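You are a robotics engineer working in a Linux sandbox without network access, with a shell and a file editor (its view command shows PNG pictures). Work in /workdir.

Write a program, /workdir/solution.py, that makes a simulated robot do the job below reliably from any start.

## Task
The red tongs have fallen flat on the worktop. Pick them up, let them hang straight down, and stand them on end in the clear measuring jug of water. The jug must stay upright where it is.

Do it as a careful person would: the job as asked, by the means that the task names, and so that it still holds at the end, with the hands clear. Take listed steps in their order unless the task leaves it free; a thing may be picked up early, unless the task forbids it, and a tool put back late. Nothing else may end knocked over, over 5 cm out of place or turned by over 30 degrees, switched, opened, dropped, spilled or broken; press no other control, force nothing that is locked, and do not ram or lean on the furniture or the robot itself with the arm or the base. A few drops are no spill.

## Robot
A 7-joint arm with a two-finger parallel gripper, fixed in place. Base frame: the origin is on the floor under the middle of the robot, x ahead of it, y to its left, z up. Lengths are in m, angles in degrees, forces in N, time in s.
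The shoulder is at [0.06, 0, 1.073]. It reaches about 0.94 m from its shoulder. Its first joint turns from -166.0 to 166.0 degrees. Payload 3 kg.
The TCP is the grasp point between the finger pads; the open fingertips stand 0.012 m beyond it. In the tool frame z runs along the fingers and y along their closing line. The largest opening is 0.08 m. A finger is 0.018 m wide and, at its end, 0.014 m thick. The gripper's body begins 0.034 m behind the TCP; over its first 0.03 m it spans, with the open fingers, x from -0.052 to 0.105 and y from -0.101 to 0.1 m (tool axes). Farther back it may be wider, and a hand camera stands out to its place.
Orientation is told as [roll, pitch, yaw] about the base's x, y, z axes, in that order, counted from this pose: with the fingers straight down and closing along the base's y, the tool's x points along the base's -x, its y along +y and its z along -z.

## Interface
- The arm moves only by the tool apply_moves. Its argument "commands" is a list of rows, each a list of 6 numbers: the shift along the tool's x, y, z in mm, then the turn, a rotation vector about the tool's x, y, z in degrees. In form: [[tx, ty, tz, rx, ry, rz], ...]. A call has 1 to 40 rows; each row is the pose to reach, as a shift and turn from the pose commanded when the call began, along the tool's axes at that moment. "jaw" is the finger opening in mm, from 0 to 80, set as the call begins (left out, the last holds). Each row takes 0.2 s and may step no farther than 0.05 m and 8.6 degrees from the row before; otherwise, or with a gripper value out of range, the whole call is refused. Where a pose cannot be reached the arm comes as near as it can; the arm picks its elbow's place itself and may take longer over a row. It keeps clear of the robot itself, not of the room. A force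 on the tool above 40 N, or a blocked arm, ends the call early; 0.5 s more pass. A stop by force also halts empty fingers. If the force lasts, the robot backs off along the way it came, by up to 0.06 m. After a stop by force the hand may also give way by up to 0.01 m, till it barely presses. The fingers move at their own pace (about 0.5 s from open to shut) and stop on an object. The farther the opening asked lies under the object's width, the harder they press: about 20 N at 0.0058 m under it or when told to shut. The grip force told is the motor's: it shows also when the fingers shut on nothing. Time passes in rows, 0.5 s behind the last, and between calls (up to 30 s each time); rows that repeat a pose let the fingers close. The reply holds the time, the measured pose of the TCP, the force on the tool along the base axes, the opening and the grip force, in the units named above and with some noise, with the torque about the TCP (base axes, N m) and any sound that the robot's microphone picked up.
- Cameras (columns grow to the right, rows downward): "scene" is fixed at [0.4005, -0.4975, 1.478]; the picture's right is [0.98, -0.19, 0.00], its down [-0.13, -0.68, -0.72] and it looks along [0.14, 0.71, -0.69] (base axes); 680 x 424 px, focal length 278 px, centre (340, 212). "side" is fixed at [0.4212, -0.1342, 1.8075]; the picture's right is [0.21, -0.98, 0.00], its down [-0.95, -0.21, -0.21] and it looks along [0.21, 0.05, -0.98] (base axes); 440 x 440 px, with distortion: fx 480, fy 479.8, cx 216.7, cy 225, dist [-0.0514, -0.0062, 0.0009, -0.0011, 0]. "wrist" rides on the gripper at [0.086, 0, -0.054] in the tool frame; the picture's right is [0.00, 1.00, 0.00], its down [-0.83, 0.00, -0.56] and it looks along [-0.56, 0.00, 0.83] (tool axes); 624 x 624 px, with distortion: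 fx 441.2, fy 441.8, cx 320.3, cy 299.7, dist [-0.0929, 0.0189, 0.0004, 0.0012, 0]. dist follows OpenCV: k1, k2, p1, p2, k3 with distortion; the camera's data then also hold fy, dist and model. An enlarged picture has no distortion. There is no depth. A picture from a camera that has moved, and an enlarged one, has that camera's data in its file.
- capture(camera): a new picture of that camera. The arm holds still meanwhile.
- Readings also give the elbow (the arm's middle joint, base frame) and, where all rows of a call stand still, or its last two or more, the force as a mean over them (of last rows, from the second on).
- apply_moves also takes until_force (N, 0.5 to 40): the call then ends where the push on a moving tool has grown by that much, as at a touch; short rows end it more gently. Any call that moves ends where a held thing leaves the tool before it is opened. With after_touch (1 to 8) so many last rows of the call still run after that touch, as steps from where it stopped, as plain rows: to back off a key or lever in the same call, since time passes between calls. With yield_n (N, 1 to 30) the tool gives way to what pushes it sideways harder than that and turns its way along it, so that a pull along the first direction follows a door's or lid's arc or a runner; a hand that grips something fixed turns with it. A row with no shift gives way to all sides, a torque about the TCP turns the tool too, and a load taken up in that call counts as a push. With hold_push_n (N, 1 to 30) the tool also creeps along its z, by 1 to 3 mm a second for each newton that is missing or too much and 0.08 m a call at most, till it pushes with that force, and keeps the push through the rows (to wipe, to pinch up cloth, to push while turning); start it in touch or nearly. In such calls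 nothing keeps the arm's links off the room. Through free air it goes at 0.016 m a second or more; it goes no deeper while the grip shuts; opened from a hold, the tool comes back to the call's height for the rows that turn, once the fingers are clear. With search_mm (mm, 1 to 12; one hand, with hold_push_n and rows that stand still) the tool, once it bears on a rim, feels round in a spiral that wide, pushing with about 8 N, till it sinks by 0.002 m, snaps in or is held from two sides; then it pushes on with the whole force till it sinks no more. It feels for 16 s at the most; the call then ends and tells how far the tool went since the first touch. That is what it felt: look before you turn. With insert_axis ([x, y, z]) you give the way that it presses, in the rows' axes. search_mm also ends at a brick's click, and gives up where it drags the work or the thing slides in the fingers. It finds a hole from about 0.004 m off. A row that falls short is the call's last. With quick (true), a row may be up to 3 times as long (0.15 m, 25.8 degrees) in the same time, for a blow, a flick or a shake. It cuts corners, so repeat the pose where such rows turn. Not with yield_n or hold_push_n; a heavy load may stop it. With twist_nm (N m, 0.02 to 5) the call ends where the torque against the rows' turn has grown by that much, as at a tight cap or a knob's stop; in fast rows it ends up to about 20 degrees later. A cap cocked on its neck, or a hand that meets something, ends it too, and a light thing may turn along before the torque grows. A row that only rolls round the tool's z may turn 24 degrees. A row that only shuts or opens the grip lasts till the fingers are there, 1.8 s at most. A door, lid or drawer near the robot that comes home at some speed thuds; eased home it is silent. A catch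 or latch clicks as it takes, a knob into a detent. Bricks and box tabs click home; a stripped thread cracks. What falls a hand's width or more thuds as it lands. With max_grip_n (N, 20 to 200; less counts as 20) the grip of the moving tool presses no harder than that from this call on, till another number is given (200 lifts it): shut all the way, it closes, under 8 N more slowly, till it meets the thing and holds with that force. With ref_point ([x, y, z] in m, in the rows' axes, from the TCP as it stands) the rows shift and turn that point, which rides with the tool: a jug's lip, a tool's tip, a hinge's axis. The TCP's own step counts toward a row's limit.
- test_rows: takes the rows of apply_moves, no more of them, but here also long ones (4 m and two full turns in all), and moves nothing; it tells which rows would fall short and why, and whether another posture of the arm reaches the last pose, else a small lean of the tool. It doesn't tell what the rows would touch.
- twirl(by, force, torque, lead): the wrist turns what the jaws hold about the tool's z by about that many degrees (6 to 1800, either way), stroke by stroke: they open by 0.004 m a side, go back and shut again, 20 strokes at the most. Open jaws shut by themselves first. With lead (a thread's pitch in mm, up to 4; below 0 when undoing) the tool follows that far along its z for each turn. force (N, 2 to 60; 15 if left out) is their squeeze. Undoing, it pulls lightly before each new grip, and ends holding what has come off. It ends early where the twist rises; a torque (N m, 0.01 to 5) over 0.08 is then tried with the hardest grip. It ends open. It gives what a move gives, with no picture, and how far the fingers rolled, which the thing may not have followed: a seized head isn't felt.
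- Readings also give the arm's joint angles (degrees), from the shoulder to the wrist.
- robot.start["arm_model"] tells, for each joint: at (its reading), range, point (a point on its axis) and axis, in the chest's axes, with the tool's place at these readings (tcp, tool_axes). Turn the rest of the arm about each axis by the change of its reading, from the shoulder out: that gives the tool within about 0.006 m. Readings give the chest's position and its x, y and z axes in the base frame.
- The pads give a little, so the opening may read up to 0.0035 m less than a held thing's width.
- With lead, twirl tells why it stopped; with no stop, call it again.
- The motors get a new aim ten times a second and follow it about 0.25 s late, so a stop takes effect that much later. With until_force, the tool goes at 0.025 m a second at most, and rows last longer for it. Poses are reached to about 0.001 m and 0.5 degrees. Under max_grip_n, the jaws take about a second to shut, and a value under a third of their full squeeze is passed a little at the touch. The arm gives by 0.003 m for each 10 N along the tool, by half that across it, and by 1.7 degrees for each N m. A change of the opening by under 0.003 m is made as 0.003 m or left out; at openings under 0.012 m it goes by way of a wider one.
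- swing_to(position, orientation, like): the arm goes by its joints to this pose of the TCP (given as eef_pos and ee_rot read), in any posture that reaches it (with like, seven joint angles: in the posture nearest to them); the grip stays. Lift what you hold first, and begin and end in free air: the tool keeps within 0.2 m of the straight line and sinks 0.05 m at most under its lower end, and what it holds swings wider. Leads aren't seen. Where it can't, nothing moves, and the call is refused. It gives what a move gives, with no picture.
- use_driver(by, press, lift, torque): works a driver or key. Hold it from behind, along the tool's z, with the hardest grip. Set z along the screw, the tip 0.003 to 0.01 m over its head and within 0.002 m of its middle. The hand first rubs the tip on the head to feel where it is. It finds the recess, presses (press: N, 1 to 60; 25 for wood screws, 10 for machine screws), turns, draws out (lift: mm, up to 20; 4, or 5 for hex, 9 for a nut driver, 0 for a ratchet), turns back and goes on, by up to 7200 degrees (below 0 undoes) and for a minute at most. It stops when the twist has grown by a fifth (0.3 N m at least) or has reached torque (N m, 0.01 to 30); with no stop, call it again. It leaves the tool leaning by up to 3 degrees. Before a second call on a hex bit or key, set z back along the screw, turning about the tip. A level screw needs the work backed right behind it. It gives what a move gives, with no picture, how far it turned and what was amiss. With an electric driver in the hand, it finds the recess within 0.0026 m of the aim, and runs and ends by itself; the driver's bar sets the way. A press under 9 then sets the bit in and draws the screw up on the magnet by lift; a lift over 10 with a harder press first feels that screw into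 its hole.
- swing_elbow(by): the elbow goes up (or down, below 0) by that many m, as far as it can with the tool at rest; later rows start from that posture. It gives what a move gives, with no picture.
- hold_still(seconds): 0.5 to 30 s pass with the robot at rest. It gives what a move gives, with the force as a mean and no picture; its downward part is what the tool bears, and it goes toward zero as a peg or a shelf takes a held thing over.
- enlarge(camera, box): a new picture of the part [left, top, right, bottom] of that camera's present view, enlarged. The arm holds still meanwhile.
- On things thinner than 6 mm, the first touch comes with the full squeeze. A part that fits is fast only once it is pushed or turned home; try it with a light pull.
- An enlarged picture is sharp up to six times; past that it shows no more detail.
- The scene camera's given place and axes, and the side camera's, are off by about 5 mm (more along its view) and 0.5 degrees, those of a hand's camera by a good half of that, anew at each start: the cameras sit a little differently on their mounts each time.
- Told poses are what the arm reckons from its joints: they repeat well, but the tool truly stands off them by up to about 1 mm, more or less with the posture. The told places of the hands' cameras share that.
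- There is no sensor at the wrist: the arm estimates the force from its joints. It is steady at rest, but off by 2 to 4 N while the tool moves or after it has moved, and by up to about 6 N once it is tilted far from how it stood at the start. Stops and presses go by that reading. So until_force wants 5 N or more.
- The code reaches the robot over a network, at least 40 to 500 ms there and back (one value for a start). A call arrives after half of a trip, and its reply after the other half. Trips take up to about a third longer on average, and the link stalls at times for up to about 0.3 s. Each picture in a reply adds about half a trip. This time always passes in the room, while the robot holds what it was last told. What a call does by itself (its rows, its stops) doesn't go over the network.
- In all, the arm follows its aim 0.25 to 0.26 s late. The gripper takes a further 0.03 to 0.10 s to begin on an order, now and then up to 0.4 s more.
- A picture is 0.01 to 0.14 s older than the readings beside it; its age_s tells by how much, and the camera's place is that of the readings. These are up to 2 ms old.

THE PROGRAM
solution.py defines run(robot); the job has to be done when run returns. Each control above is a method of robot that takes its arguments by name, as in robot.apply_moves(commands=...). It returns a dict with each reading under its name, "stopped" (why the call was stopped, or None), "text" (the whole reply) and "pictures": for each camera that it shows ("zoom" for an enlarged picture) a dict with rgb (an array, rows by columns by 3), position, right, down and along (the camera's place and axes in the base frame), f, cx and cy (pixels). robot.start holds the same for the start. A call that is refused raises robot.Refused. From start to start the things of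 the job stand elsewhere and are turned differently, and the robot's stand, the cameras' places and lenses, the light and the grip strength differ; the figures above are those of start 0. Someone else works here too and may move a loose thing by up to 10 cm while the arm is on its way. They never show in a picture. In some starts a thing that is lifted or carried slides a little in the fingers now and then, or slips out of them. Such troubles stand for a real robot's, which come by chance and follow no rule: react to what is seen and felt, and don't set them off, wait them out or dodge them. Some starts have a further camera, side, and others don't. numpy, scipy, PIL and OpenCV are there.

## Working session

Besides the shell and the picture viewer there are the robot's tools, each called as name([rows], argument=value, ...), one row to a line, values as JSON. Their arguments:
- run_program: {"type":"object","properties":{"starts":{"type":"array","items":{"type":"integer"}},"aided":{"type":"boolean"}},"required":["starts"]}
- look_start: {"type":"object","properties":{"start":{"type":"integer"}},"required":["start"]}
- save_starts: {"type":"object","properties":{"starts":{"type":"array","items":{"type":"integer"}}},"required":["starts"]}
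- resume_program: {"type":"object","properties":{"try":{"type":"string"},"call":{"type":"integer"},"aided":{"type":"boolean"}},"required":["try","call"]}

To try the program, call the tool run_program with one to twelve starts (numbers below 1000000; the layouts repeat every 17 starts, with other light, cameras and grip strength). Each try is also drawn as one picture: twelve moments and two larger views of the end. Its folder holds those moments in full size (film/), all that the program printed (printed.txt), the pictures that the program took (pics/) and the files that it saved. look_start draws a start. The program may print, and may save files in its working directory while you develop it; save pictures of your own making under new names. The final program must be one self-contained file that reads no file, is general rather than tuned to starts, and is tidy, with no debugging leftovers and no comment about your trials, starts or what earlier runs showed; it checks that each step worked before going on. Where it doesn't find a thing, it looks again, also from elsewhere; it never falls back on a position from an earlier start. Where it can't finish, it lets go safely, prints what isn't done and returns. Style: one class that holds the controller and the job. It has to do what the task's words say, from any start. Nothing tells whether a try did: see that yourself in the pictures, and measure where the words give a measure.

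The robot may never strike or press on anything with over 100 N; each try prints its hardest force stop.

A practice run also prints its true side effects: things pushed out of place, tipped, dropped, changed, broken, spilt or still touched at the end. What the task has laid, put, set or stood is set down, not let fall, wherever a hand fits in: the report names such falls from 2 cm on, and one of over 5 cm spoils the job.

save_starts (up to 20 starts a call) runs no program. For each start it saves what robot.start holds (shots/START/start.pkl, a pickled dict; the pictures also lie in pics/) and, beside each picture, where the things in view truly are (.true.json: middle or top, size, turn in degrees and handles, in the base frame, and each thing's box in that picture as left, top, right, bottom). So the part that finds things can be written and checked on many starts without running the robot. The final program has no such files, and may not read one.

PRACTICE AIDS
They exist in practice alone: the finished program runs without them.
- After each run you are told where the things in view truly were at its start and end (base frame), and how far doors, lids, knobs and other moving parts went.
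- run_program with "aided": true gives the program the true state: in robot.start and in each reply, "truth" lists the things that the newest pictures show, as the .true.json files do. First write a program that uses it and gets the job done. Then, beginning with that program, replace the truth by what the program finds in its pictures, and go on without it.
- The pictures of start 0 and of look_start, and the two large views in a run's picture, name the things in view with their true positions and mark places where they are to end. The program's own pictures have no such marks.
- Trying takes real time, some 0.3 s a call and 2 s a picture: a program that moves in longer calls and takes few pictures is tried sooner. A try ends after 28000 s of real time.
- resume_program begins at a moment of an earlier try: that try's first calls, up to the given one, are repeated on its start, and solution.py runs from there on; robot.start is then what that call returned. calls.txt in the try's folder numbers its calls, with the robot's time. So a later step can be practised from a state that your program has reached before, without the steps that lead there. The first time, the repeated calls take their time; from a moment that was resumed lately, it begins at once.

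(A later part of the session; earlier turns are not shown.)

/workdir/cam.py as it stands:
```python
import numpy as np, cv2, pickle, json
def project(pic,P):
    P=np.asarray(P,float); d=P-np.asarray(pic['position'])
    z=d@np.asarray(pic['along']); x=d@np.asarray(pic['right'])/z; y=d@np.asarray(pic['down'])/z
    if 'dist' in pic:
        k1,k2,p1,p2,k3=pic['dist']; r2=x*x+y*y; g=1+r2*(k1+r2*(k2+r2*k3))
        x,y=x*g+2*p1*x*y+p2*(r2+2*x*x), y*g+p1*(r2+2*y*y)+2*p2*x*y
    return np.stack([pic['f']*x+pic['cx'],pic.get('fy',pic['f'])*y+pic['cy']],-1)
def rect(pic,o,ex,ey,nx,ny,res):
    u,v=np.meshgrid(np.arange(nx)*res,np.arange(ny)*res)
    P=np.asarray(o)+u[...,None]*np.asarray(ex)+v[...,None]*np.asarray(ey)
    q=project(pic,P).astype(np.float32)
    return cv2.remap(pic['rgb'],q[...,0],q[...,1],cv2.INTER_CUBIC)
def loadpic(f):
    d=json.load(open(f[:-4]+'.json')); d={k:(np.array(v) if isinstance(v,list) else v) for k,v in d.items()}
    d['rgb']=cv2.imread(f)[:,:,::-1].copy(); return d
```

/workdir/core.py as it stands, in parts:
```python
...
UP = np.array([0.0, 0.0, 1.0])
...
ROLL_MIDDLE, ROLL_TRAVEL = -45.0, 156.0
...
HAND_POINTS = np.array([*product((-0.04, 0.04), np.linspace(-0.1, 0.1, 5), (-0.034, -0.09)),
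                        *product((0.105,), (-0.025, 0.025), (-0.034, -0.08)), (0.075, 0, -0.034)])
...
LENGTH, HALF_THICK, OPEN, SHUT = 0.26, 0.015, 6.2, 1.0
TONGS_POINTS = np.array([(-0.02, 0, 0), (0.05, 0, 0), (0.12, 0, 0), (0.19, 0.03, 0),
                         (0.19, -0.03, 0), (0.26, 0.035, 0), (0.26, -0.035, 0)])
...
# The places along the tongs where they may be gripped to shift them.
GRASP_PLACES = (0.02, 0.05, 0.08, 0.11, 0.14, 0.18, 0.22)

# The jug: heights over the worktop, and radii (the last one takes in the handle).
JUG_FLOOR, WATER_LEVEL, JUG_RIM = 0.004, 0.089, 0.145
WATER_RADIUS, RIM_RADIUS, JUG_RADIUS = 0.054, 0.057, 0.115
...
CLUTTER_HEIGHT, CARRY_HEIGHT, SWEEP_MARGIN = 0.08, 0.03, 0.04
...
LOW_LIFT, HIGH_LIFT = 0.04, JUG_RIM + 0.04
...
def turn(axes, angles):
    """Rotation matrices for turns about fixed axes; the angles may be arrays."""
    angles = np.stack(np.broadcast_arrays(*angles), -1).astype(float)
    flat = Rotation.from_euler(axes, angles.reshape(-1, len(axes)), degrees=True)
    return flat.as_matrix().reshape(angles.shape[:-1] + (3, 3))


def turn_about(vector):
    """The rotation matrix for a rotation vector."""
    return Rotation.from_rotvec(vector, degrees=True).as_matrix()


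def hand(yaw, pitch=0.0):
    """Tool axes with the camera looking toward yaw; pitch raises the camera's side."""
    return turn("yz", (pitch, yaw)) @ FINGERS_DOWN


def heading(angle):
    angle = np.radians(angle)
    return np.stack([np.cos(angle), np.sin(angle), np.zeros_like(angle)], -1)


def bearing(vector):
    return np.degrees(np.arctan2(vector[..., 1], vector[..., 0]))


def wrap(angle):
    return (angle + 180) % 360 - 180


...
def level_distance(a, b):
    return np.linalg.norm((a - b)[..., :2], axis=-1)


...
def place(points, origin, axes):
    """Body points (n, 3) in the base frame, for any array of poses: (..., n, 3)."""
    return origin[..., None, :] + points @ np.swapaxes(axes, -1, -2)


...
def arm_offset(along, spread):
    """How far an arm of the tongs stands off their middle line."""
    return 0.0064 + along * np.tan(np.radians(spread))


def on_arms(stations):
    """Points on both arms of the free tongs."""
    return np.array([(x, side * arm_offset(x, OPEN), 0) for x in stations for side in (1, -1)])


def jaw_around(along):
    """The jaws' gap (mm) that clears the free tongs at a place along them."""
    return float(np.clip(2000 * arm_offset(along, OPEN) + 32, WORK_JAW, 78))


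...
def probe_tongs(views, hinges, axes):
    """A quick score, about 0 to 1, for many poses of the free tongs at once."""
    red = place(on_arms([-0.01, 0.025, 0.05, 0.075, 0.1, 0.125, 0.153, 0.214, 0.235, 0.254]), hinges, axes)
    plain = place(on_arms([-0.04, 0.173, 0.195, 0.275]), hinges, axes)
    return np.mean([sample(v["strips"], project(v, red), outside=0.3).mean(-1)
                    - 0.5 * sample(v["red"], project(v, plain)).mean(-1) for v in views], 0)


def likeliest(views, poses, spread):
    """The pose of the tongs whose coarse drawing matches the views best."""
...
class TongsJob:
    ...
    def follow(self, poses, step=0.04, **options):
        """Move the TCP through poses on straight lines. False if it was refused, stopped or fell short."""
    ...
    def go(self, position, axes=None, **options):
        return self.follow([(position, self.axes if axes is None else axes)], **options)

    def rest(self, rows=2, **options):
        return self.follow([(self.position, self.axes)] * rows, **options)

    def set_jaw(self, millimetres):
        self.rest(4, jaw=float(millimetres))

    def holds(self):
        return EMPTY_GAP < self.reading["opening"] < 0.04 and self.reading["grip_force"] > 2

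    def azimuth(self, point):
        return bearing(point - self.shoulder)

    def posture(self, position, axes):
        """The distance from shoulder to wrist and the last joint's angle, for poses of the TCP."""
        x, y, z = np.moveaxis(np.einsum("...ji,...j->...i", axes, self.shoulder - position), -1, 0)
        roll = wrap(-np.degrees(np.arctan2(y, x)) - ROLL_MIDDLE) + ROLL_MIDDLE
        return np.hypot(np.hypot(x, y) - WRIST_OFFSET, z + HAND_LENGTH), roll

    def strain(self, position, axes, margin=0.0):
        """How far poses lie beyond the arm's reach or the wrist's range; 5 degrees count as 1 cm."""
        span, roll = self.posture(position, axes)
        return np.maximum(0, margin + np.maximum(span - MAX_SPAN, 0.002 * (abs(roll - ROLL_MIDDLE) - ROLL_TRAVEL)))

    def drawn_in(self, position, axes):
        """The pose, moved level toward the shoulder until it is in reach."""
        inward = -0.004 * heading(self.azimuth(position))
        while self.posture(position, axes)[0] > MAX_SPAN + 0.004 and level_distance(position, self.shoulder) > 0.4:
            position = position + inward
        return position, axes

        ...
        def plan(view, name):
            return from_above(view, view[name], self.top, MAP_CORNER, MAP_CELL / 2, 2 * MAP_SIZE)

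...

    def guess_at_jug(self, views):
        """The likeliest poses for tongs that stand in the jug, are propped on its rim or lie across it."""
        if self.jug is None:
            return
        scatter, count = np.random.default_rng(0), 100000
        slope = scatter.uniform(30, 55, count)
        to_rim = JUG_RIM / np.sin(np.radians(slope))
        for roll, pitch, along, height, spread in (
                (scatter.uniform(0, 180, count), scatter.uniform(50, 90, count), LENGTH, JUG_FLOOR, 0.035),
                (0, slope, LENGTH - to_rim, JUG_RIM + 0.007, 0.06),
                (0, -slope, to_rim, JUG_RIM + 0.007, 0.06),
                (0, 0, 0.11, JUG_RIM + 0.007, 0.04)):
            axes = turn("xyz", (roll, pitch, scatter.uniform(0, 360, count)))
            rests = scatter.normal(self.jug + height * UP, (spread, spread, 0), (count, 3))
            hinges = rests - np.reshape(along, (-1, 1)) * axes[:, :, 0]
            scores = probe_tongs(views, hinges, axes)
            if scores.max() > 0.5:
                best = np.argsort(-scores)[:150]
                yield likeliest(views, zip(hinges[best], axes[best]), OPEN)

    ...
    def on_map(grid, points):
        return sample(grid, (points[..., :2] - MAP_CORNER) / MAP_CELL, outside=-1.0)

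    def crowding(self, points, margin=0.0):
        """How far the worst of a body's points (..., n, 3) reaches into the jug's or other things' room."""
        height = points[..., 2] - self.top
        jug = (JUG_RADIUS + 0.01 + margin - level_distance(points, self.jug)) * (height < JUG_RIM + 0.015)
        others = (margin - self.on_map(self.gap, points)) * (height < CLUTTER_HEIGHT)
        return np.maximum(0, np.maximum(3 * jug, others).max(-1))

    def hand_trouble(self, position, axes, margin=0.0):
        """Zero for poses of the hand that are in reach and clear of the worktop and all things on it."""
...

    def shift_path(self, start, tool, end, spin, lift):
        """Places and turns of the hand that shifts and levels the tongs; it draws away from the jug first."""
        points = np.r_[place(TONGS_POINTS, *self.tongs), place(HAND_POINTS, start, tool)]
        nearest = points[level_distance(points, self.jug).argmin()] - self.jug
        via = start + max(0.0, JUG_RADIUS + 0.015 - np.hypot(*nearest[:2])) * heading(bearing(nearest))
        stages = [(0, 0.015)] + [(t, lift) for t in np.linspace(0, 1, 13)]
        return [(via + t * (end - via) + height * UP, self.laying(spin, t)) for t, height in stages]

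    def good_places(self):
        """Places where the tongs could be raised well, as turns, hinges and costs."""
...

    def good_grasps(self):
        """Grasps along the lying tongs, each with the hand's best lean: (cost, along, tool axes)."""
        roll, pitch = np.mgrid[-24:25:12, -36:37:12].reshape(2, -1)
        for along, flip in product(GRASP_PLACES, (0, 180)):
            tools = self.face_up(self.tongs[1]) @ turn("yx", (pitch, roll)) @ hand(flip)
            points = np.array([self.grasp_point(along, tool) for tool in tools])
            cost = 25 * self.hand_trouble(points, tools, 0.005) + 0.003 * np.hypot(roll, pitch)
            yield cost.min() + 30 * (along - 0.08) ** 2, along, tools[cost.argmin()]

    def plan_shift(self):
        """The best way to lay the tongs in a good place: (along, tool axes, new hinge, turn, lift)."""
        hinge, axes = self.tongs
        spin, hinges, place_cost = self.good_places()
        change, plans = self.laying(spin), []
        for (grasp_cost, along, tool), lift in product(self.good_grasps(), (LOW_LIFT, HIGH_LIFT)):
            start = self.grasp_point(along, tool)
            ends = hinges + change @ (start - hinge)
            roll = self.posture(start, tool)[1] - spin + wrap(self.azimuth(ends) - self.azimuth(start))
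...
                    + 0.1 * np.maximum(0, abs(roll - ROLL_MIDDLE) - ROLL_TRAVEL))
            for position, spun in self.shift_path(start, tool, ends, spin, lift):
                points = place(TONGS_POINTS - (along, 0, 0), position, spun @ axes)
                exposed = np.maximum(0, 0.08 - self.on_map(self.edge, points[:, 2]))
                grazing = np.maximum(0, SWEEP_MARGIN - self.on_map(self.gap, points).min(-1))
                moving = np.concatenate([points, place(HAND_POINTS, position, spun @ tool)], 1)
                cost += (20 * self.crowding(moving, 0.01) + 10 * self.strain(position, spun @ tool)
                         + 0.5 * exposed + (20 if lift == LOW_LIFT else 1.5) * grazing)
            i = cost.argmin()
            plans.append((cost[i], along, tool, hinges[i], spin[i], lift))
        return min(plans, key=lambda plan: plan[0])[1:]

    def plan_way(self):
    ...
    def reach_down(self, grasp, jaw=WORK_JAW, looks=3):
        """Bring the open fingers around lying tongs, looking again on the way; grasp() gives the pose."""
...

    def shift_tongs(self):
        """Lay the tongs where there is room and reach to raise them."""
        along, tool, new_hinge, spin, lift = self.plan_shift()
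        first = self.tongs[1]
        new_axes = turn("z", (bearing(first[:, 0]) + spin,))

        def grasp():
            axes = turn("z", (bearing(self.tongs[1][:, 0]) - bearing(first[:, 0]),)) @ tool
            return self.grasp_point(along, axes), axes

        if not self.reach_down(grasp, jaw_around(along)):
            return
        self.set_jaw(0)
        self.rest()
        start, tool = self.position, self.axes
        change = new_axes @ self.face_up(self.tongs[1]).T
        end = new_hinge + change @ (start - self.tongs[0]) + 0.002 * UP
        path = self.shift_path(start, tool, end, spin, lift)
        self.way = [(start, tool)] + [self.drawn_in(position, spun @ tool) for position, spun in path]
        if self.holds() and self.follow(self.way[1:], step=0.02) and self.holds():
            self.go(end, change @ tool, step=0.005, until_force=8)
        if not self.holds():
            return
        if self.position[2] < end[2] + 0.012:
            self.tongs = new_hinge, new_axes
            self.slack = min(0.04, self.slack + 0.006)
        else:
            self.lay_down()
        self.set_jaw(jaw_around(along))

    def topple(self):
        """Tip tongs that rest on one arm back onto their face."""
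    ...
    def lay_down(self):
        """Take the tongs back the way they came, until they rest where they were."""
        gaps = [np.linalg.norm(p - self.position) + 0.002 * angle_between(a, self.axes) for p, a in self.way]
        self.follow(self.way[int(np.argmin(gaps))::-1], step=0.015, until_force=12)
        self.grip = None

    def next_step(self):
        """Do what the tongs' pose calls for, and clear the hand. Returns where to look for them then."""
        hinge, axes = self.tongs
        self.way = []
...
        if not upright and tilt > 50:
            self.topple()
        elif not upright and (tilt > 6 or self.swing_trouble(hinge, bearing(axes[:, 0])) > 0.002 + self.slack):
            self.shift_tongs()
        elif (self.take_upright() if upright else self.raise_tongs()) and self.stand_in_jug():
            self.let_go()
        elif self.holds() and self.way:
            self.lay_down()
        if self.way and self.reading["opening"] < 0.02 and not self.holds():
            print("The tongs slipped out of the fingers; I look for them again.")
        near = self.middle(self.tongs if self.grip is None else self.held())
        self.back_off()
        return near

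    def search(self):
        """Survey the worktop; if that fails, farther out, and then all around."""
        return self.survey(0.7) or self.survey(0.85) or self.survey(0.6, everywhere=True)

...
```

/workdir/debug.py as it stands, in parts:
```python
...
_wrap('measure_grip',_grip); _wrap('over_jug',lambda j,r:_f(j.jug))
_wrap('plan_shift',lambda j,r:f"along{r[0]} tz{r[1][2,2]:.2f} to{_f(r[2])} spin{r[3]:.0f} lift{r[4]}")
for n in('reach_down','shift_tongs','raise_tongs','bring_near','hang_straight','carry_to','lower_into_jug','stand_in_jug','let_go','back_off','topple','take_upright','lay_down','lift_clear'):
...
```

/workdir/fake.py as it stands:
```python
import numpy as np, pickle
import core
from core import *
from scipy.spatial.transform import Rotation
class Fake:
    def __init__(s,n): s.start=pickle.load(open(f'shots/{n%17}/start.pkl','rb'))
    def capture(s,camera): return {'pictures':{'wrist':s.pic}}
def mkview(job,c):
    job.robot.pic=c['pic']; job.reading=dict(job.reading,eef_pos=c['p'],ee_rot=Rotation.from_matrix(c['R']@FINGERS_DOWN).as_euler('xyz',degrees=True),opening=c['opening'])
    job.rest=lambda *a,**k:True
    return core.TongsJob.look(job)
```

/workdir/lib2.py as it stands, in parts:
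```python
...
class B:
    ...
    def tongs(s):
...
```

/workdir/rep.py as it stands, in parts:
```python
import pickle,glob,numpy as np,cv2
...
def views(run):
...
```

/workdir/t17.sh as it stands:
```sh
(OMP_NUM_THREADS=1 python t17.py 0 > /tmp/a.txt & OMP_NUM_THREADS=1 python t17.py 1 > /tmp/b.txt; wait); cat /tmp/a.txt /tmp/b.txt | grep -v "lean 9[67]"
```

```bash
cd /workdir; awk '/DROP/{f=1} f' runs/057_start310/log.txt | grep -v "jug?\|fit " | cut -c1-250 | head -50; echo; awk '/DROP/{f=1} f' runs/057_start302/log.txt | grep -v "jug?\|fit " | cut -c1-250 | head -24
```

```text
  DROP prop #113 t198 o16.1 g27 p[0.723 0.004 1.290] q[155 71 -90 -209] T[0.723 0.032 1.181] y109 tl104 z1.045
  measure_grip False a62.6 s14.8 off-2.4 y0.8 side-0.3 tips[0.726 0.074 1.055] tilt17.1 #117 t204 o0.0 g21 p[0.722 0.004 1.290] q[155 71 -90 -209] T[0.651 -0.009 0.937] y6 tl90 z0.899
stand_in_jug False  #117 t204 o0.0 g21 p[0.722 0.004 1.290] q[155 71 -90 -209] T[0.651 -0.009 0.937] y6 tl90 z0.899
  !!SHORT [0.710 -0.043 1.340] #118 t206 o0.0 g22 p[0.721 0.001 1.293] q[155 70 -90 -209] T[0.651 -0.009 0.937] y6 tl90 z0.899 [-34.4, 96.2, 155.3, 70.4, -89.5, 115.4, -208.8] ['out of reach, approached as far as the arm can: row 1 (row 1: joint 7 at
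back_off None  #118 t206 o0.0 g22 p[0.721 0.001 1.293] q[155 70 -90 -209] T[0.651 -0.009 0.937] y6 tl90 z0.899
find_tongs True h[0.5280 -0.0206 0.9087] e1[0.99 0.10 0.11] e3z0.01 yaw5.7 #127 t220 o55.9 g0 p[0.633 0.120 1.288] q[-14 114 -6 -176] T[0.651 -0.009 0.937] y6 tl90 z0.899
    tongs_stayed True h[0.5272 -0.0212 0.9086] e1[0.99 0.10 0.11] e3z0.01 yaw5.7 #133 t232 o75.9 g0 p[0.548 -0.019 1.080] q[-1 129 -0 -8] T[0.651 -0.009 0.937] y6 tl90 z0.899
  reach_down True  #134 t240 o75.9 g0 p[0.547 -0.019 0.920] q[-1 139 0 -8] T[0.651 -0.009 0.937] y6 tl90 z0.899
topple None  #135 t243 o75.9 g0 p[0.553 -0.084 0.920] q[-5 137 1 -16] T[0.653 -0.025 0.937] y17 tl90 z0.899
back_off None  #136 t245 o75.9 g0 p[0.553 -0.083 0.990] q[-5 134 -0 -15] T[0.653 -0.025 0.937] y17 tl90 z0.899
find_tongs True h[0.5354 -0.0623 0.9096] e1[0.95 0.30 0.12] e3z0.01 yaw17.5 #144 t257 o75.9 g0 p[0.561 0.071 1.289] q[-7 127 -5 -176] T[0.653 -0.025 0.937] y17 tl90 z0.899
    tongs_stayed True h[0.5339 -0.0634 0.9094] e1[0.95 0.30 0.12] e3z0.01 yaw17.5 #150 t269 o75.9 g0 p[0.554 -0.057 1.080] q[1 128 0 -24] T[0.653 -0.025 0.937] y17 tl90 z0.899
  reach_down True  #151 t277 o75.9 g0 p[0.552 -0.058 0.919] q[1 138 -0 -24] T[0.653 -0.025 0.937] y17 tl90 z0.899
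topple None  #152 t280 o75.9 g0 p[0.572 -0.120 0.920] q[-2 132 1 -31] T[0.659 -0.041 0.937] y29 tl90 z0.899
back_off None  #153 t282 o75.9 g0 p[0.571 -0.120 0.990] q[-2 129 0 -31] T[0.659 -0.041 0.937] y29 tl90 z0.899
find_tongs True h[0.5508 -0.1016 0.9126] e1[0.87 0.49 0.11] e3z0.01 yaw29.3 #161 t294 o75.9 g0 p[0.565 0.056 1.288] q[-7 127 -5 -176] T[0.659 -0.041 0.937] y29 tl90 z0.899
    tongs_stayed True h[0.5485 -0.1020 0.9124] e1[0.86 0.49 0.11] e3z0.01 yaw29.6 #167 t306 o75.9 g0 p[0.568 -0.092 1.080] q[-0 124 0 -5] T[0.659 -0.041 0.937] y29 tl90 z0.899
  reach_down True  #168 t314 o75.9 g0 p[0.566 -0.093 0.920] q[-1 134 0 -5] T[0.659 -0.041 0.937] y29 tl90 z0.899
topple None  #169 t317 o75.9 g0 p[0.598 -0.150 0.921] q[-3 125 1 -11] T[0.672 -0.062 0.937] y46 tl92 z0.899
back_off None  #170 t319 o75.9 g0 p[0.597 -0.149 0.990] q[-3 122 0 -10] T[0.672 -0.062 0.937] y46 tl90 z0.9
find_tongs True h[0.5857 -0.1510 0.9125] e1[0.68 0.72 0.12] e3z-0.07 yaw46.4 #178 t332 o75.9 g0 p[0.571 0.044 1.288] q[-7 126 -5 -176] T[0.672 -0.062 0.937] y46 tl90 z0.9
    tongs_stayed True h[0.5871 -0.1485 0.9129] e1[0.69 0.72 0.12] e3z-0.07 yaw46.3 #184 t346 o75.9 g0 p[0.736 0.008 1.124] q[-30 80 12 92] T[0.672 -0.062 0.937] y46 tl90 z0.9
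  reach_down True  #185 t354 o75.9 g0 p[0.738 0.009 0.965] q[-29 94 17 89] T[0.672 -0.062 0.937] y46 tl90 z0.9
topple None  #186 t358 o75.9 g0 p[0.691 0.054 0.964] q[-29 106 14 94] T[0.653 -0.045 0.939] y57 tl84 z0.899
back_off None  #187 t359 o75.9 g0 p[0.691 0.054 1.034] q[-30 102 11 97] T[0.655 -0.042 0.937] y58 tl90 z0.9
find_tongs True h[0.5887 -0.1480 0.9125] e1[0.52 0.84 0.13] e3z-0.01 yaw58.1 #195 t374 o75.9 g0 p[0.575 -0.136 1.288] q[-17 123 -12 -172] T[0.655 -0.042 0.937] y58 tl90 z0.9
    tongs_stayed True h[0.5901 -0.1432 0.9132] e1[0.52 0.84 0.13] e3z-0.01 yaw58.2 #201 t389 o75.9 g0 p[0.704 0.037 1.124] q[-14 90 4 88] T[0.655 -0.042 0.937] y58 tl90 z0.9
  reach_down True  #202 t396 o75.9 g0 p[0.705 0.042 0.964] q[-15 103 8 86] T[0.655 -0.042 0.937] y58 tl90 z0.9
topple None  #203 t400 o75.9 g0 p[0.650 0.076 0.964] q[-15 116 5 91] T[0.633 -0.030 0.939] y69 tl85 z0.899
back_off None  #204 t401 o75.9 g0 p[0.649 0.076 1.035] q[-15 112 3 92] T[0.634 -0.028 0.937] y69 tl90 z0.9
find_tongs True h[0.5910 -0.1441 0.9125] e1[0.35 0.93 0.14] e3z-0.09 yaw69.6 #212 t416 o75.9 g0 p[0.560 -0.116 1.289] q[-15 126 -12 -171] T[0.634 -0.028 0.937] y69 tl90 z0.9

DROP across #50 t92 o61.9 g0 p[0.670 -0.191 1.071] q[-28 97 9 86] T[0.667 -0.240 1.054] y-111 tl0 z1.039
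back_off None  #51 t94 o61.9 g0 p[0.670 -0.191 1.140] q[-28 89 8 87] T[0.667 -0.240 1.054] y-111 tl0 z1.039
find_tongs True h[0.6990 -0.1152 1.0543] e1[-0.35 -0.94 -0.03] e3z1.00 yaw-110.4 #59 t107 o61.9 g0 p[0.545 -0.280 1.288] q[-16 119 -8 -174] T[0.667 -0.240 1.054] y-111 tl0 z1.039
  plan_shift  along0.08 tz-1.00 to[0.737 -0.021 0.914] spin-140 lift0.185 #59 t107 o61.9 g0 p[0.545 -0.280 1.288] q[-16 119 -8 -174] T[0.667 -0.240 1.054] y-111 tl0 z1.039
    tongs_stayed True h[0.6980 -0.1156 1.0542] e1[-0.35 -0.94 -0.03] e3z1.00 yaw-110.7 #65 t121 o61.9 g0 p[0.672 -0.191 1.212] q[2 82 1 -87] T[0.667 -0.240 1.054] y-111 tl0 z1.039
    tongs_stayed True h[0.6990 -0.1135 1.0543] e1[-0.35 -0.93 -0.03] e3z1.00 yaw-110.7 #68 t128 o61.9 g0 p[0.671 -0.190 1.107] q[2 98 1 -88] T[0.667 -0.240 1.054] y-111 tl0 z1.039
    !!STOP 69 apply_moves stopped in row 3: the force on the tool changed by as much as was asked; the commanded pos [0.672 -0.188 1.060] F [1.2 -0.7 2.6] o 0.0616 9
  reach_down False  #69 t131 o61.6 g0 p[0.672 -0.188 1.060] q[2 102 1 -87] T[0.667 -0.240 1.054] y-111 tl0 z1.039
shift_tongs None  #69 t131 o61.6 g0 p[0.672 -0.188 1.060] q[2 102 1 -87] T[0.667 -0.240 1.054] y-111 tl0 z1.039
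back_off None  #70 t132 o61.9 g0 p[0.667 -0.189 1.129] q[1 96 1 -87] T[0.667 -0.240 1.054] y-111 tl0 z1.039
find_tongs True h[0.6989 -0.1153 1.0537] e1[-0.35 -0.94 -0.01] e3z1.00 yaw-110.5 #78 t142 o61.9 g0 p[0.544 -0.277 1.288] q[-15 119 -8 -174] T[0.667 -0.240 1.054] y-111 tl0 z1.039
  plan_shift  along0.02 tz-1.00 to[0.737 -0.006 0.914] spin-150 lift0.185 #78 t142 o61.9 g0 p[0.544 -0.277 1.288] q[-15 119 -8 -174] T[0.667 -0.240 1.054] y-111 tl0 z1.039
    tongs_stayed True h[0.6979 -0.1161 1.0536] e1[-0.35 -0.94 -0.01] e3z1.00 yaw-110.7 #84 t156 o55.8 g0 p[0.692 -0.134 1.213] q[-0 79 0 -82] T[0.667 -0.240 1.054] y-111 tl0 z1.039
    tongs_stayed True h[0.6983 -0.1153 1.0536] e1[-0.35 -0.93 -0.01] e3z1.00 yaw-110.8 #87 t162 o55.8 g0 p[0.690 -0.135 1.109] q[-0 95 0 -82] T[0.667 -0.240 1.054] y-111 tl0 z1.039
    tongs_stayed True h[0.7005 -0.1099 1.0537] e1[-0.36 -0.93 -0.01] e3z1.00 yaw-110.8 #90 t167 o55.8 g0 p[0.691 -0.134 1.053] q[-0 101 -0 -81] T[0.667 -0.240 1.054] y-111 tl0 z1.039
  reach_down True  #91 t168 o55.8 g0 p[0.692 -0.129 1.053] q[-0 100 -0 -80] T[0.667 -0.240 1.054] y-111 tl0 z1.039
  !!JUG moved [0.652, -0.216, 0.972] [0.677, -0.12, 0.972] 0
shift_tongs None  #98 t190 o55.8 g0 p[0.732 0.013 0.916] q[-11 98 7 77] T[0.693 0.119 0.915] y103 tl0 z0.9
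back_off None  #99 t192 o55.8 g0 p[0.732 0.013 0.985] q[-12 95 6 78] T[0.693 0.119 0.915] y103 tl0 z0.9
find_tongs True h[0.7364 -0.0022 0.9129] e1[-0.23 0.97 0.02] e3z1.00 yaw103.3 #108 t208 o55.8 g0 p[0.615 0.189 1.288] q[-11 114 -5 -177] T[0.693 0.119 0.915] y103 tl0 z0.9
  plan_shift  along0.08 tz-1.00 to[0.756 0.064 0.914] spin10 lift0.04 #108 t208 o55.8 g0 p[0.615 0.189 1.288] q[-11 114 -5 -177] T[0.693 0.119 0.915] y103 tl0 z0.9
    tongs_stayed True h[0.7355 -0.0027 0.9130] e1[-0.23 0.97 0.02] e3z1.00 yaw103.0 #114 t224 o61.9 g0 p[0.718 0.076 1.077] q[-6 86 4 81] T[0.693 0.119 0.915] y103 tl0 z0.9
    tongs_stayed True h[0.7359 -0.0026 0.9130] e1[-0.23 0.97 0.02] e3z1.00 yaw103.0 #117 t230 o61.9 g0 p[0.718 0.076 0.972] q[-6 95 4 81] T[0.693 0.119 0.915] y103 tl0 z0.9
    tongs_stayed True h[0.7359 -0.0009 0.9130] e1[-0.22 0.97 0.02] e3z1.00 yaw103.0 #120 t234 o61.9 g0 p[0.718 0.076 0.917] q[-6 97 5 80] T[0.693 0.119 0.915] y103 tl0 z0.9
```

View /workdir/runs/057_start310/film.png

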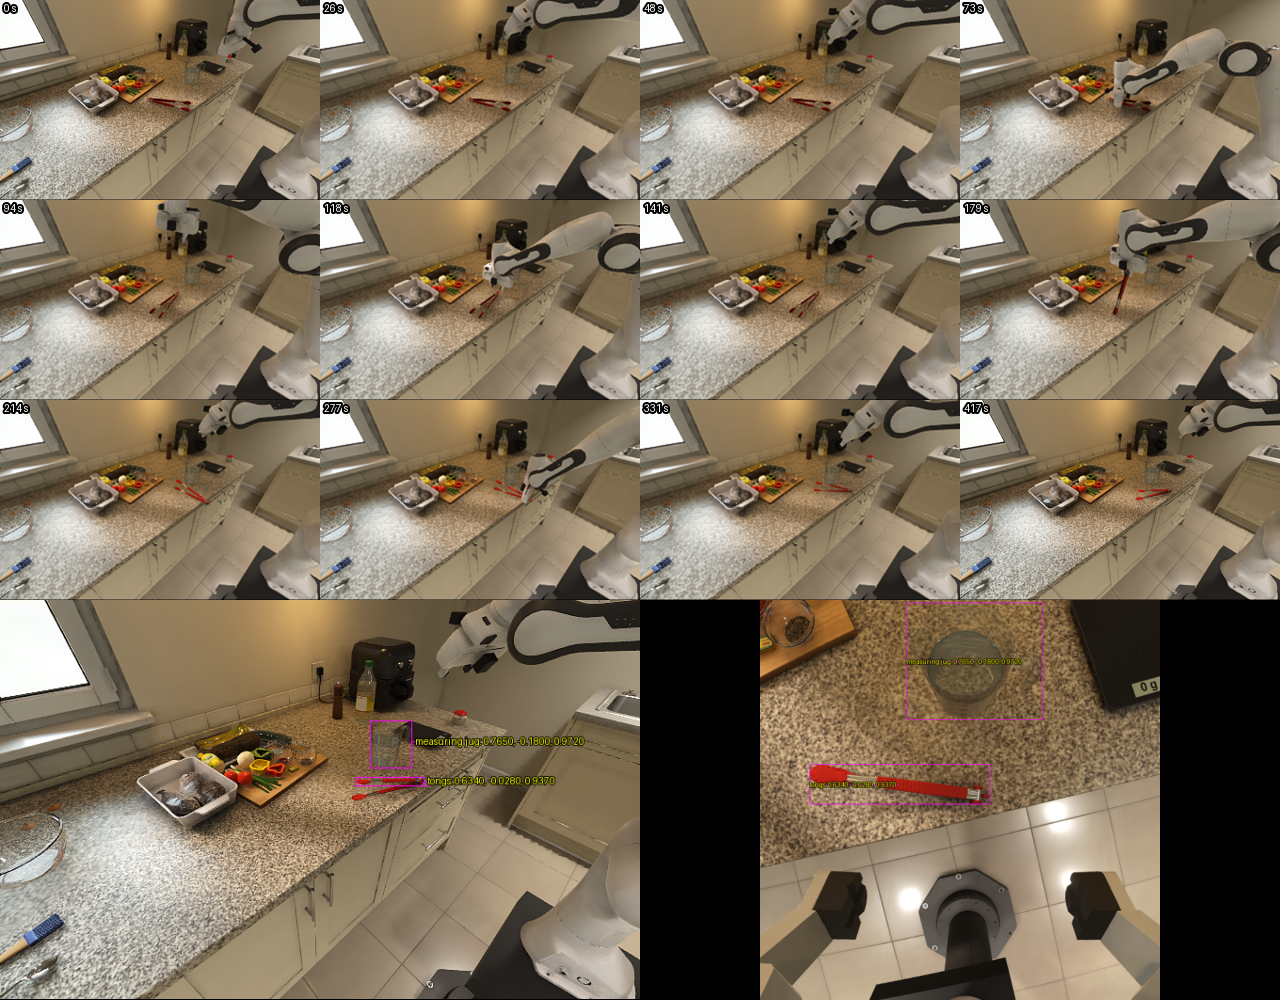

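```bash
cd /workdir; python - <<'E'
import cv2,numpy as np,glob,pickle
from rep import *
ims=[]
for run,ns in (('057_start311',(85,88)),('057_start306',(81,84)),('057_start302',(87,90))):
    for n in ns:
        V,files=views(run); i=min(range(len(V)),key=lambda i:abs(V[i]['n']-n)); ims.append(cv2.resize(cv2.imread(files[i]),(416,416),interpolation=cv2.INTER_AREA))
cv2.imwrite('/tmp/m1.png',np.hstack([np.vstack(ims[i:i+2]) for i in (0,2,4)]))
E
```

```text
(no output)
```

View /tmp/m1.png

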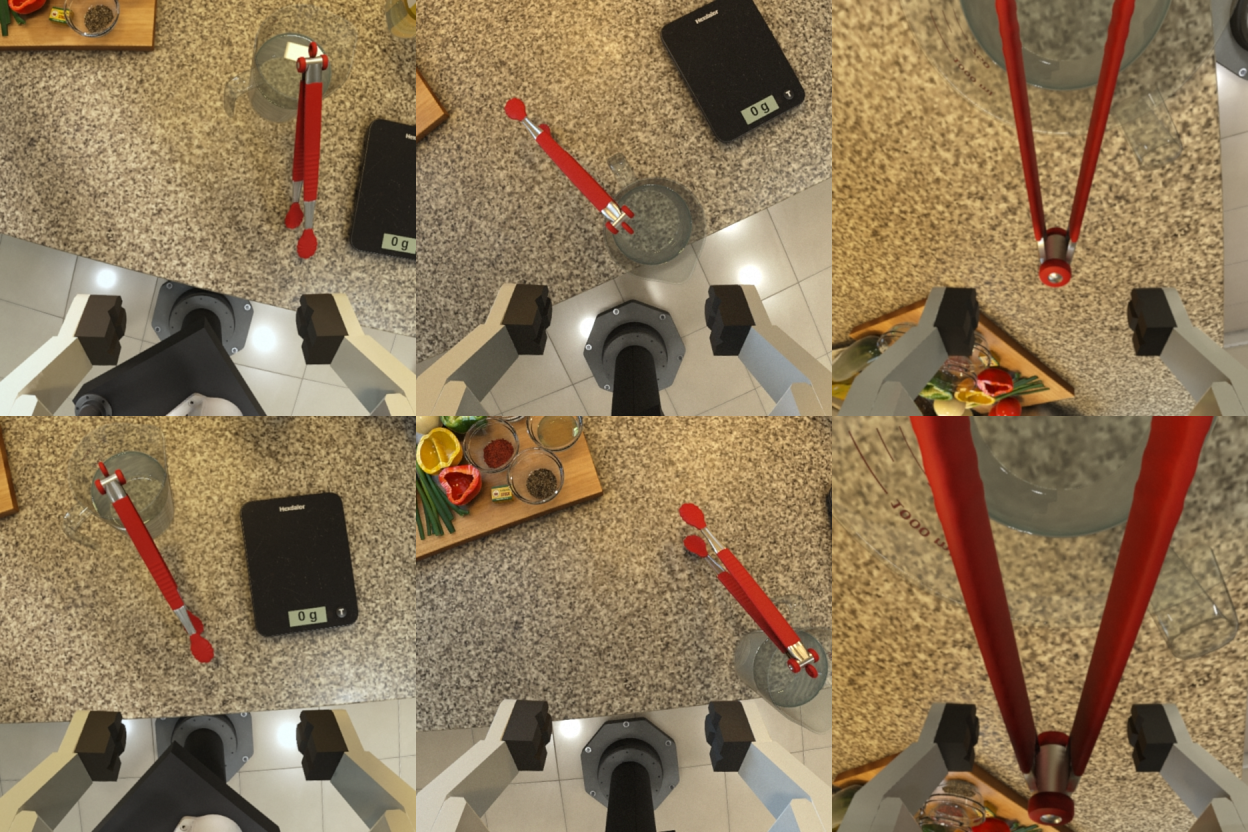

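```bash
cd /workdir; awk '/DROP/{f=1} f' runs/057_start301/log.txt | grep "plan_shift\|STOP\|JUG" | cut -c1-200;  awk '/DROP/{f=1} f' runs/057_start301/log.txt | grep "jug?" | tail -2; python - <<'E'
import cv2,numpy as np,glob,pickle
from rep import *
ims=[]
for run,ns in (('057_start301',(119,126,142,158,174,190)),):
    for n in ns:
        V,files=views(run); i=min(range(len(V)),key=lambda i:abs(V[i]['n']-n)); ims.append(cv2.resize(cv2.imread(files[i]),(416,416),interpolation=cv2.INTER_AREA))
cv2.imwrite('/tmp/m1.png',np.vstack([np.hstack(ims[:3]),np.hstack(ims[3:])]))
E
```

```text
  plan_shift  along0.02 tz-0.95 to[0.753 0.042 0.914] spin90 lift0.185 #120 t190 o55.6 g0 p[0.819 -0.014 1.288] q[16 73 -8 -176] T[0.856 -0.132 0.915] y2 tl180 z0.9
    !!STOP 127 apply_moves stopped in row 3: the force on the tool changed by as much as was asked; the commanded pos [0.747 -0.123 1.029] F [-1.5 -1.0 1.2] o 0.0556 9
  plan_shift  along0.02 tz-0.95 to[0.753 0.042 0.914] spin90 lift0.185 #136 t224 o55.6 g0 p[0.775 0.006 1.288] q[12 86 -3 -178] T[0.856 -0.132 0.915] y2 tl180 z0.9
    !!STOP 143 apply_moves stopped in row 3: the force on the tool changed by as much as was asked; the commanded pos [0.747 -0.120 1.029] F [-1.1 0.0 -1.3] o 0.0556 9
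  plan_shift  along0.02 tz-0.95 to[0.753 0.042 0.914] spin90 lift0.185 #152 t254 o55.6 g0 p[0.775 0.007 1.289] q[15 86 -4 -178] T[0.856 -0.132 0.915] y2 tl180 z0.9
    !!STOP 159 apply_moves stopped in row 3: the force on the tool changed by as much as was asked; the commanded pos [0.747 -0.121 1.029] F [0.3 -0.6 -1.0] o 0.0556 9
  plan_shift  along0.02 tz-0.95 to[0.753 0.042 0.914] spin90 lift0.185 #168 t285 o55.6 g0 p[0.774 0.007 1.287] q[16 87 -4 -178] T[0.856 -0.132 0.915] y2 tl180 z0.9
    !!STOP 175 apply_moves stopped in row 3: the force on the tool changed by as much as was asked; the commanded pos [0.747 -0.122 1.028] F [0.1 -0.4 0.3] o 0.0556 9
  plan_shift  along0.02 tz-0.95 to[0.753 0.062 0.914] spin90 lift0.185 #184 t315 o55.6 g0 p[0.773 0.006 1.288] q[15 87 -3 -179] T[0.856 -0.132 0.915] y2 tl180 z0.9
    !!STOP 191 apply_moves stopped in row 3: the force on the tool changed by as much as was asked; the commanded pos [0.746 -0.122 1.029] F [-0.1 -1.7 -0.2] o 0.0556 9
  jug? [0.814 -0.202] 0.79
  jug? [0.814 -0.204] 0.56
```

View /tmp/m1.png

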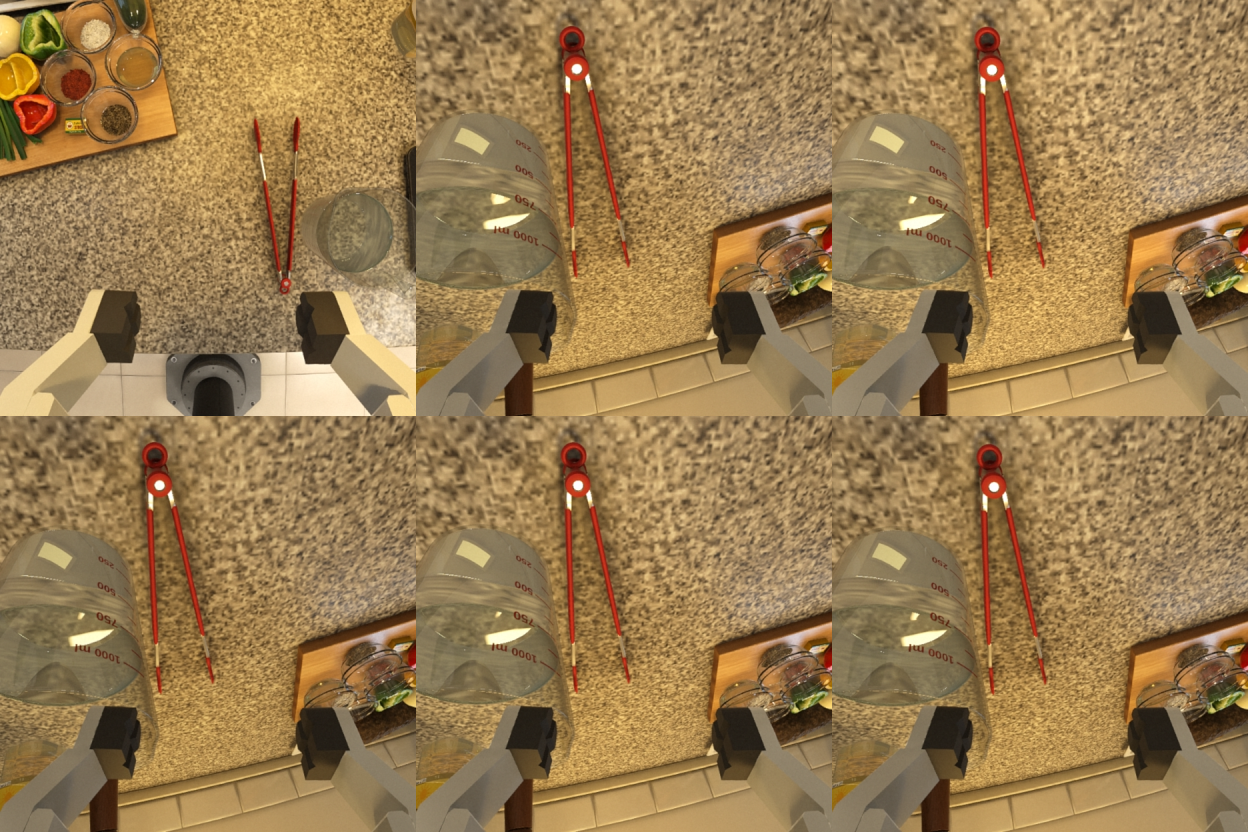

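```bash
cd /workdir; python - <<'E'
import re
s=open('core.py').read()
def rep(a,b):
    global s
    assert s.count(a)==1,(s.count(a),a); s=s.replace(a,b)
def method(name,new):
    global s
    m=re.search(r'(    @staticmethod\n)?    def '+name+r'\(.*?\n(?=\n    (def |@static|# ---)|\n\ndef )',s,re.S); assert m,name
    s=s[:m.start()]+new+s[m.end()+(0 if new else 1):]
rep('''GRASP_PLACES = (0.02, 0.05, 0.08, 0.11, 0.14, 0.18, 0.22)
''','''GRASP_PLACES = (0.003, 0.02, 0.05, 0.08, 0.11, 0.14, 0.18, 0.22)
# Tongs that lie on edge are let go at this roll and pitch, from which they sink onto their face.
TIPPED = (38.0, -4.6)
''')
method('guess_at_jug','''    def guess_at_jug(self, views):
        """The likeliest poses for tongs that stand in the jug, are propped on it by either end or lie across it."""
        if self.jug is None:
            return
        scatter, count = np.random.default_rng(0), 100000
        face_or_edge, slope = scatter.choice((0, 90), count), scatter.uniform(22, 52, count)
        for roll, pitch, at_jug, spread, support in (
                (scatter.uniform(0, 180, count), scatter.uniform(50, 90, count), LENGTH, 0.035, JUG_FLOOR),
                (face_or_edge, slope, 0.0, 0.05, 0.004),
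                (face_or_edge, -slope, LENGTH, 0.05, 0.01),
                (0, 0, 0.11, 0.035, JUG_RIM + 0.007)):
            axes = turn("xyz", (roll, pitch, scatter.uniform(0, 360, count)))
            hinges = scatter.normal(self.jug, (spread, spread, 0), (count, 3)) - at_jug * axes[:, :, 0]
            hinges[:, 2] += self.top + support - place(on_arms((0, LENGTH)), hinges, axes)[..., 2].min(-1)
            scores = probe_tongs(views, hinges, axes)
            if scores.max() > 0.5:
                best = np.argsort(-scores)[:150]
                yield likeliest(views, zip(hinges[best], axes[best]), OPEN)
''')
method('face_up','')
method('grasp_point','')
method('topple','')
method('laying','''    def on_edge(self):
        """True if one arm of the lying tongs is above the other."""
        return abs(self.tongs[1][2, 1]) > abs(self.tongs[1][2, 2])

    def lying_axes(self):
        """The axes of the lying tongs, rolled by right angles so that z points up."""
        return max(self.tongs[1] @ turn("x", ((0, 90, 180, 270),)), key=lambda axes: axes[2, 2])

    def grasp_pose(self, along, attitude):
        """The hand's pose for a firm grasp of lying tongs; attitude is the tool's axes in theirs."""
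        axes, fingertips = self.lying_axes(), (0.009, jaw_around(along) / 2000 + 0.005, 0.012)
        tool = axes @ attitude
        raised = arm_offset(along, OPEN) if self.on_edge() else abs(attitude[2]) @ fingertips + 0.003 - HALF_THICK
        point = self.tongs[0] + axes @ (along, 0, max(0.0, raised))
        return np.r_[point[:2], max(point[2], self.top + 0.003 + abs(tool[2]) @ fingertips)], tool

    def laying(self, spin, part=1.0):
        """The turn that readies the tongs to be laid flat and spins them about the vertical, or a part of it."""
        axes = self.lying_axes()
        ready = turn("xyz", (*(TIPPED if self.on_edge() else (0, 0)), bearing(axes[:, 0])))
        return turn("z", (part * spin,)) @ turn_about(part * Rotation.from_matrix(ready @ axes.T).as_rotvec(True))
''')
method('shift_path','''    def shift_path(self, start, tool, end, spin, lift):
        """The poses of the hand that shifts the tongs; what is beside the jug is drawn away from it first."""
        points = np.r_[place(TONGS_POINTS, *self.tongs), place(HAND_POINTS, start, tool)]
        distances = level_distance(points, self.jug) + (points[:, 2] > self.top + JUG_RIM - 0.005)
        away = heading(bearing(points[distances.argmin()] - self.jug))
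        via = start + max(0.0, JUG_RADIUS + 0.015 - distances.min()) * away
        stages = [(0, 0.015)] + [(t, lift) for t in np.linspace(0, 1, 13)]
        return [(via + t * (end - via) + height * UP, self.laying(spin, t) @ tool) for t, height in stages]
''')
method('good_grasps','''    def good_grasps(self):
        """Grasps along the lying tongs, each with the hand's best lean: (cost, along, attitude)."""
        leans = list(product((0,) if self.on_edge() else range(-24, 25, 12), range(-36, 37, 12)))
        for along, flip in product(GRASP_PLACES, (0, 180)):
            attitudes = [turn("yx", (pitch, roll)) @ hand(flip) for roll, pitch in leans]
            cost = [25 * self.hand_trouble(*self.grasp_pose(along, attitude), 0.005) + 0.003 * np.hypot(*lean)
                    for lean, attitude in zip(leans, attitudes)]
            yield min(cost) + 30 * (along - 0.08) ** 2, along, attitudes[np.argmin(cost)]
''')
method('plan_shift','''    def plan_shift(self):
        """The best way to lay the tongs in a good place: (along, attitude, the TCP's end, spin, lift)."""
        hinge, axes = self.tongs
        spin, hinges, place_cost = self.good_places()
        change, plans = self.laying(spin), []
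        for (grasp_cost, along, attitude), lift in product(self.good_grasps(), (LOW_LIFT, HIGH_LIFT)):
            start, tool = self.grasp_pose(along, attitude)
            ends = hinges + change @ (start - hinge) + (0.012 if self.on_edge() else 0.002) * UP
            roll = self.posture(start, tool)[1] - spin + wrap(self.azimuth(ends) - self.azimuth(start))
            cost = (place_cost + grasp_cost + 4 * lift + 25 * self.hand_trouble(ends, change @ tool, 0.005)
                    + 0.1 * np.maximum(0, abs(roll - ROLL_MIDDLE) - ROLL_TRAVEL))
            carried = np.r_[(place(TONGS_POINTS, hinge, axes) - start) @ tool, HAND_POINTS]
            for pose in self.shift_path(start, tool, ends, spin, lift):
                points = place(carried, *pose)
                exposed = np.maximum(0, 0.08 - self.on_map(self.edge, points[..., 2, :]))
                grazing = SWEEP_MARGIN - self.on_map(self.gap, points[..., :len(TONGS_POINTS), :]).min(-1)
                cost += (20 * self.crowding(points, 0.01) + 10 * self.strain(*pose)
                         + 0.5 * exposed + (20 if lift == LOW_LIFT else 1.5) * np.maximum(0, grazing))
            i = cost.argmin()
            plans.append((cost[i], along, attitude, ends[i], spin[i], lift))
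        return min(plans, key=lambda plan: plan[0])[1:]
''')
method('shift_tongs','''    def shift_tongs(self):
        """Lay the tongs flat where there is room and reach to raise them."""
        along, attitude, end, spin, lift = self.plan_shift()
        if not self.reach_down(lambda: self.grasp_pose(along, attitude), jaw_around(along)):
            return
        self.set_jaw(0)
        self.rest()
        start, tool, change = self.position, self.axes, self.laying(spin)
        self.way = [(start, tool)] + [self.drawn_in(*pose) for pose in self.shift_path(start, tool, end, spin, lift)]
        if self.holds() and self.follow(self.way[1:], step=0.02) and self.holds():
            self.go(end, step=0.005, until_force=8)
        if not self.holds():
            return
        if self.position[2] < end[2] + 0.012:
            self.tongs = end + change @ (self.tongs[0] - start), change @ self.tongs[1]
            self.slack = min(0.04, self.slack + 0.006)
        else:
            self.lay_down()
        self.set_jaw(jaw_around(along))
''')
rep('''        if not upright and tilt > 50:
            self.topple()
        elif not upright and (''','''        if not upright and (''')
open('core.py','w').write(s)
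d=open('debug.py').read()
d=d.replace('''f"along{r[0]} tz{r[1][2,2]:.2f} to''','''f"along{r[0]} edge{j.on_edge()} tz{r[1][2,2]:.2f} to''')
open('debug.py','w').write(d)
E
awk 'length>120' core.py; python -c "import core"; grep -n "face_up\|grasp_point\|topple" core.py; diff <(sed -n '/def plan_way/,$p' core_v6.py) <(sed -n '/def plan_way/,$p' core.py) | head -120; sh t17.sh
```

```text
26,37d25
<     @staticmethod
<     def face_up(axes):
<         """The tongs look the same from both faces: their axes with z upward."""
<         return axes if axes[2, 2] >= 0 else axes * (1, -1, -1)
< 
<     def grasp_point(self, along, tool):
<         """The TCP for a firm grasp of lying tongs, high enough for the lower fingertip."""
<         hinge, axes = self.tongs
<         point = hinge + along * axes[:, 0]
<         lowest = self.top + 0.003 + abs(tool[2]) @ (0.009, jaw_around(along) / 2000 + 0.005, 0.012)
<         return np.r_[point[:2], max(point[2], lowest)]
< 
89,98c77,79
<         """Lay the tongs where there is room and reach to raise them."""
<         along, tool, new_hinge, spin, lift = self.plan_shift()
<         first = self.tongs[1]
<         new_axes = turn("z", (bearing(first[:, 0]) + spin,))
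< 
<         def grasp():
<             axes = turn("z", (bearing(self.tongs[1][:, 0]) - bearing(first[:, 0]),)) @ tool
<             return self.grasp_point(along, axes), axes
< 
<         if not self.reach_down(grasp, jaw_around(along)):
---
>         """Lay the tongs flat where there is room and reach to raise them."""
>         along, attitude, end, spin, lift = self.plan_shift()
>         if not self.reach_down(lambda: self.grasp_pose(along, attitude), jaw_around(along)):
102,106c83,84
<         start, tool = self.position, self.axes
<         change = new_axes @ self.face_up(self.tongs[1]).T
<         end = new_hinge + change @ (start - self.tongs[0]) + 0.002 * UP
<         path = self.shift_path(start, tool, end, spin, lift)
<         self.way = [(start, tool)] + [self.drawn_in(position, spun @ tool) for position, spun in path]
---
>         start, tool, change = self.position, self.axes, self.laying(spin)
>         self.way = [(start, tool)] + [self.drawn_in(*pose) for pose in self.shift_path(start, tool, end, spin, lift)]
108c86
<             self.go(end, change @ tool, step=0.005, until_force=8)
---
>             self.go(end, step=0.005, until_force=8)
112c90
<             self.tongs = new_hinge, new_axes
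---
>             self.tongs = end + change @ (self.tongs[0] - start), change @ self.tongs[1]
118,131d95
<     def topple(self):
<         """Tip tongs that rest on one arm back onto their face."""
<         def astride():
<             hinge, axes = self.tongs
<             poses = [(np.r_[(hinge + along * axes[:, 0])[:2], self.top + 0.015 + 0.22 * along],
<                       hand(bearing(axes[:, 0]) + skew))
<                      for skew, along in product((0, 180, 35, -35, 145, -145), (0.12, 0.22, 0.02))]
<             return min(poses, key=lambda pose: self.hand_trouble(*pose))
< 
<         if self.reach_down(astride, 76, looks=1):
<             ends = [self.position + 0.065 * heading(bearing(self.tongs[1][:, 0]) + side) for side in (90, -90)]
<             self.go(min(ends, key=lambda end: 5 * self.hand_trouble(end, self.axes) - self.on_map(self.room, end)),
<                     step=0.008, until_force=8)
< 
281,284c245,246
<         upright, tilt = hinge[2] > self.top + LENGTH / 2, np.degrees(np.arccos(min(1.0, abs(axes[2, 2]))))
<         if not upright and tilt > 50:
<             self.topple()
<         elif not upright and (tilt > 6 or self.swing_trouble(hinge, bearing(axes[:, 0])) > 0.002 + self.slack):
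---
>         upright, tilt = hinge[2] > self.top + 0.7 * LENGTH, np.degrees(np.arccos(min(1.0, abs(axes[2, 2]))))
>         if not upright and (tilt > 6 or self.swing_trouble(hinge, bearing(axes[:, 0])) > 0.002 + self.slack):
032_start159 210 89 False NONE 0.66 dj 0.07
032_start159 247 89 False 0.80 err 0.015 lean 55 in False dj 0.08 5.6s
032_start159 285 89 False 0.72 err 0.017 lean 51 in False dj 0.08 5.9s
032_start159 339 89 False NONE 0.69 dj 0.07
032_start162 115 99 True 0.92 err 0.015 lean 18 in True dj 0.04 3.9s
033_start173 102 22 False NONE 0.00 dj 0.10
033_start175 114 82 True 0.94 err 0.015 lean 25 in False dj 0.06 1.7s
040_start240 113 90 True 0.94 err 0.017 lean 15 in False dj 0.06 3.2s
048_start134 120 119 False 0.96 err 0.015 lean 30 in False dj 0.06 2.4s
048_start134 234 119 False 0.96 err 0.015 lean 30 in False dj 0.05 2.1s
048_start139 123 112 True 0.96 err 0.015 lean 30 in False dj 0.05 1.6s
40 0.8641079857945442 3
032_start158 208 87 True 0.93 err 0.016 lean 24 in False dj 0.06 6.2s
032_start159 240 89 False 0.75 err 0.005 lean 53 in False dj 0.07 6.6s
032_start159 253 89 False NONE 0.66 dj 0.07
032_start159 333 89 False 0.71 err 0.082 lean 58 in False dj 0.07 5.0s
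033_start171 96 70 True 0.93 err 0.016 lean 30 in False dj 0.05 2.8s
048_start134 156 119 False NONE 0.63 dj 0.05
048_start139 95 112 False 0.95 err 0.015 lean 31 in False dj 0.05 2.0s
048_start140 232 81 True 0.94 err 0.017 lean 25 in False dj 0.07 1.9s
39 0.8816520204910865 2
```

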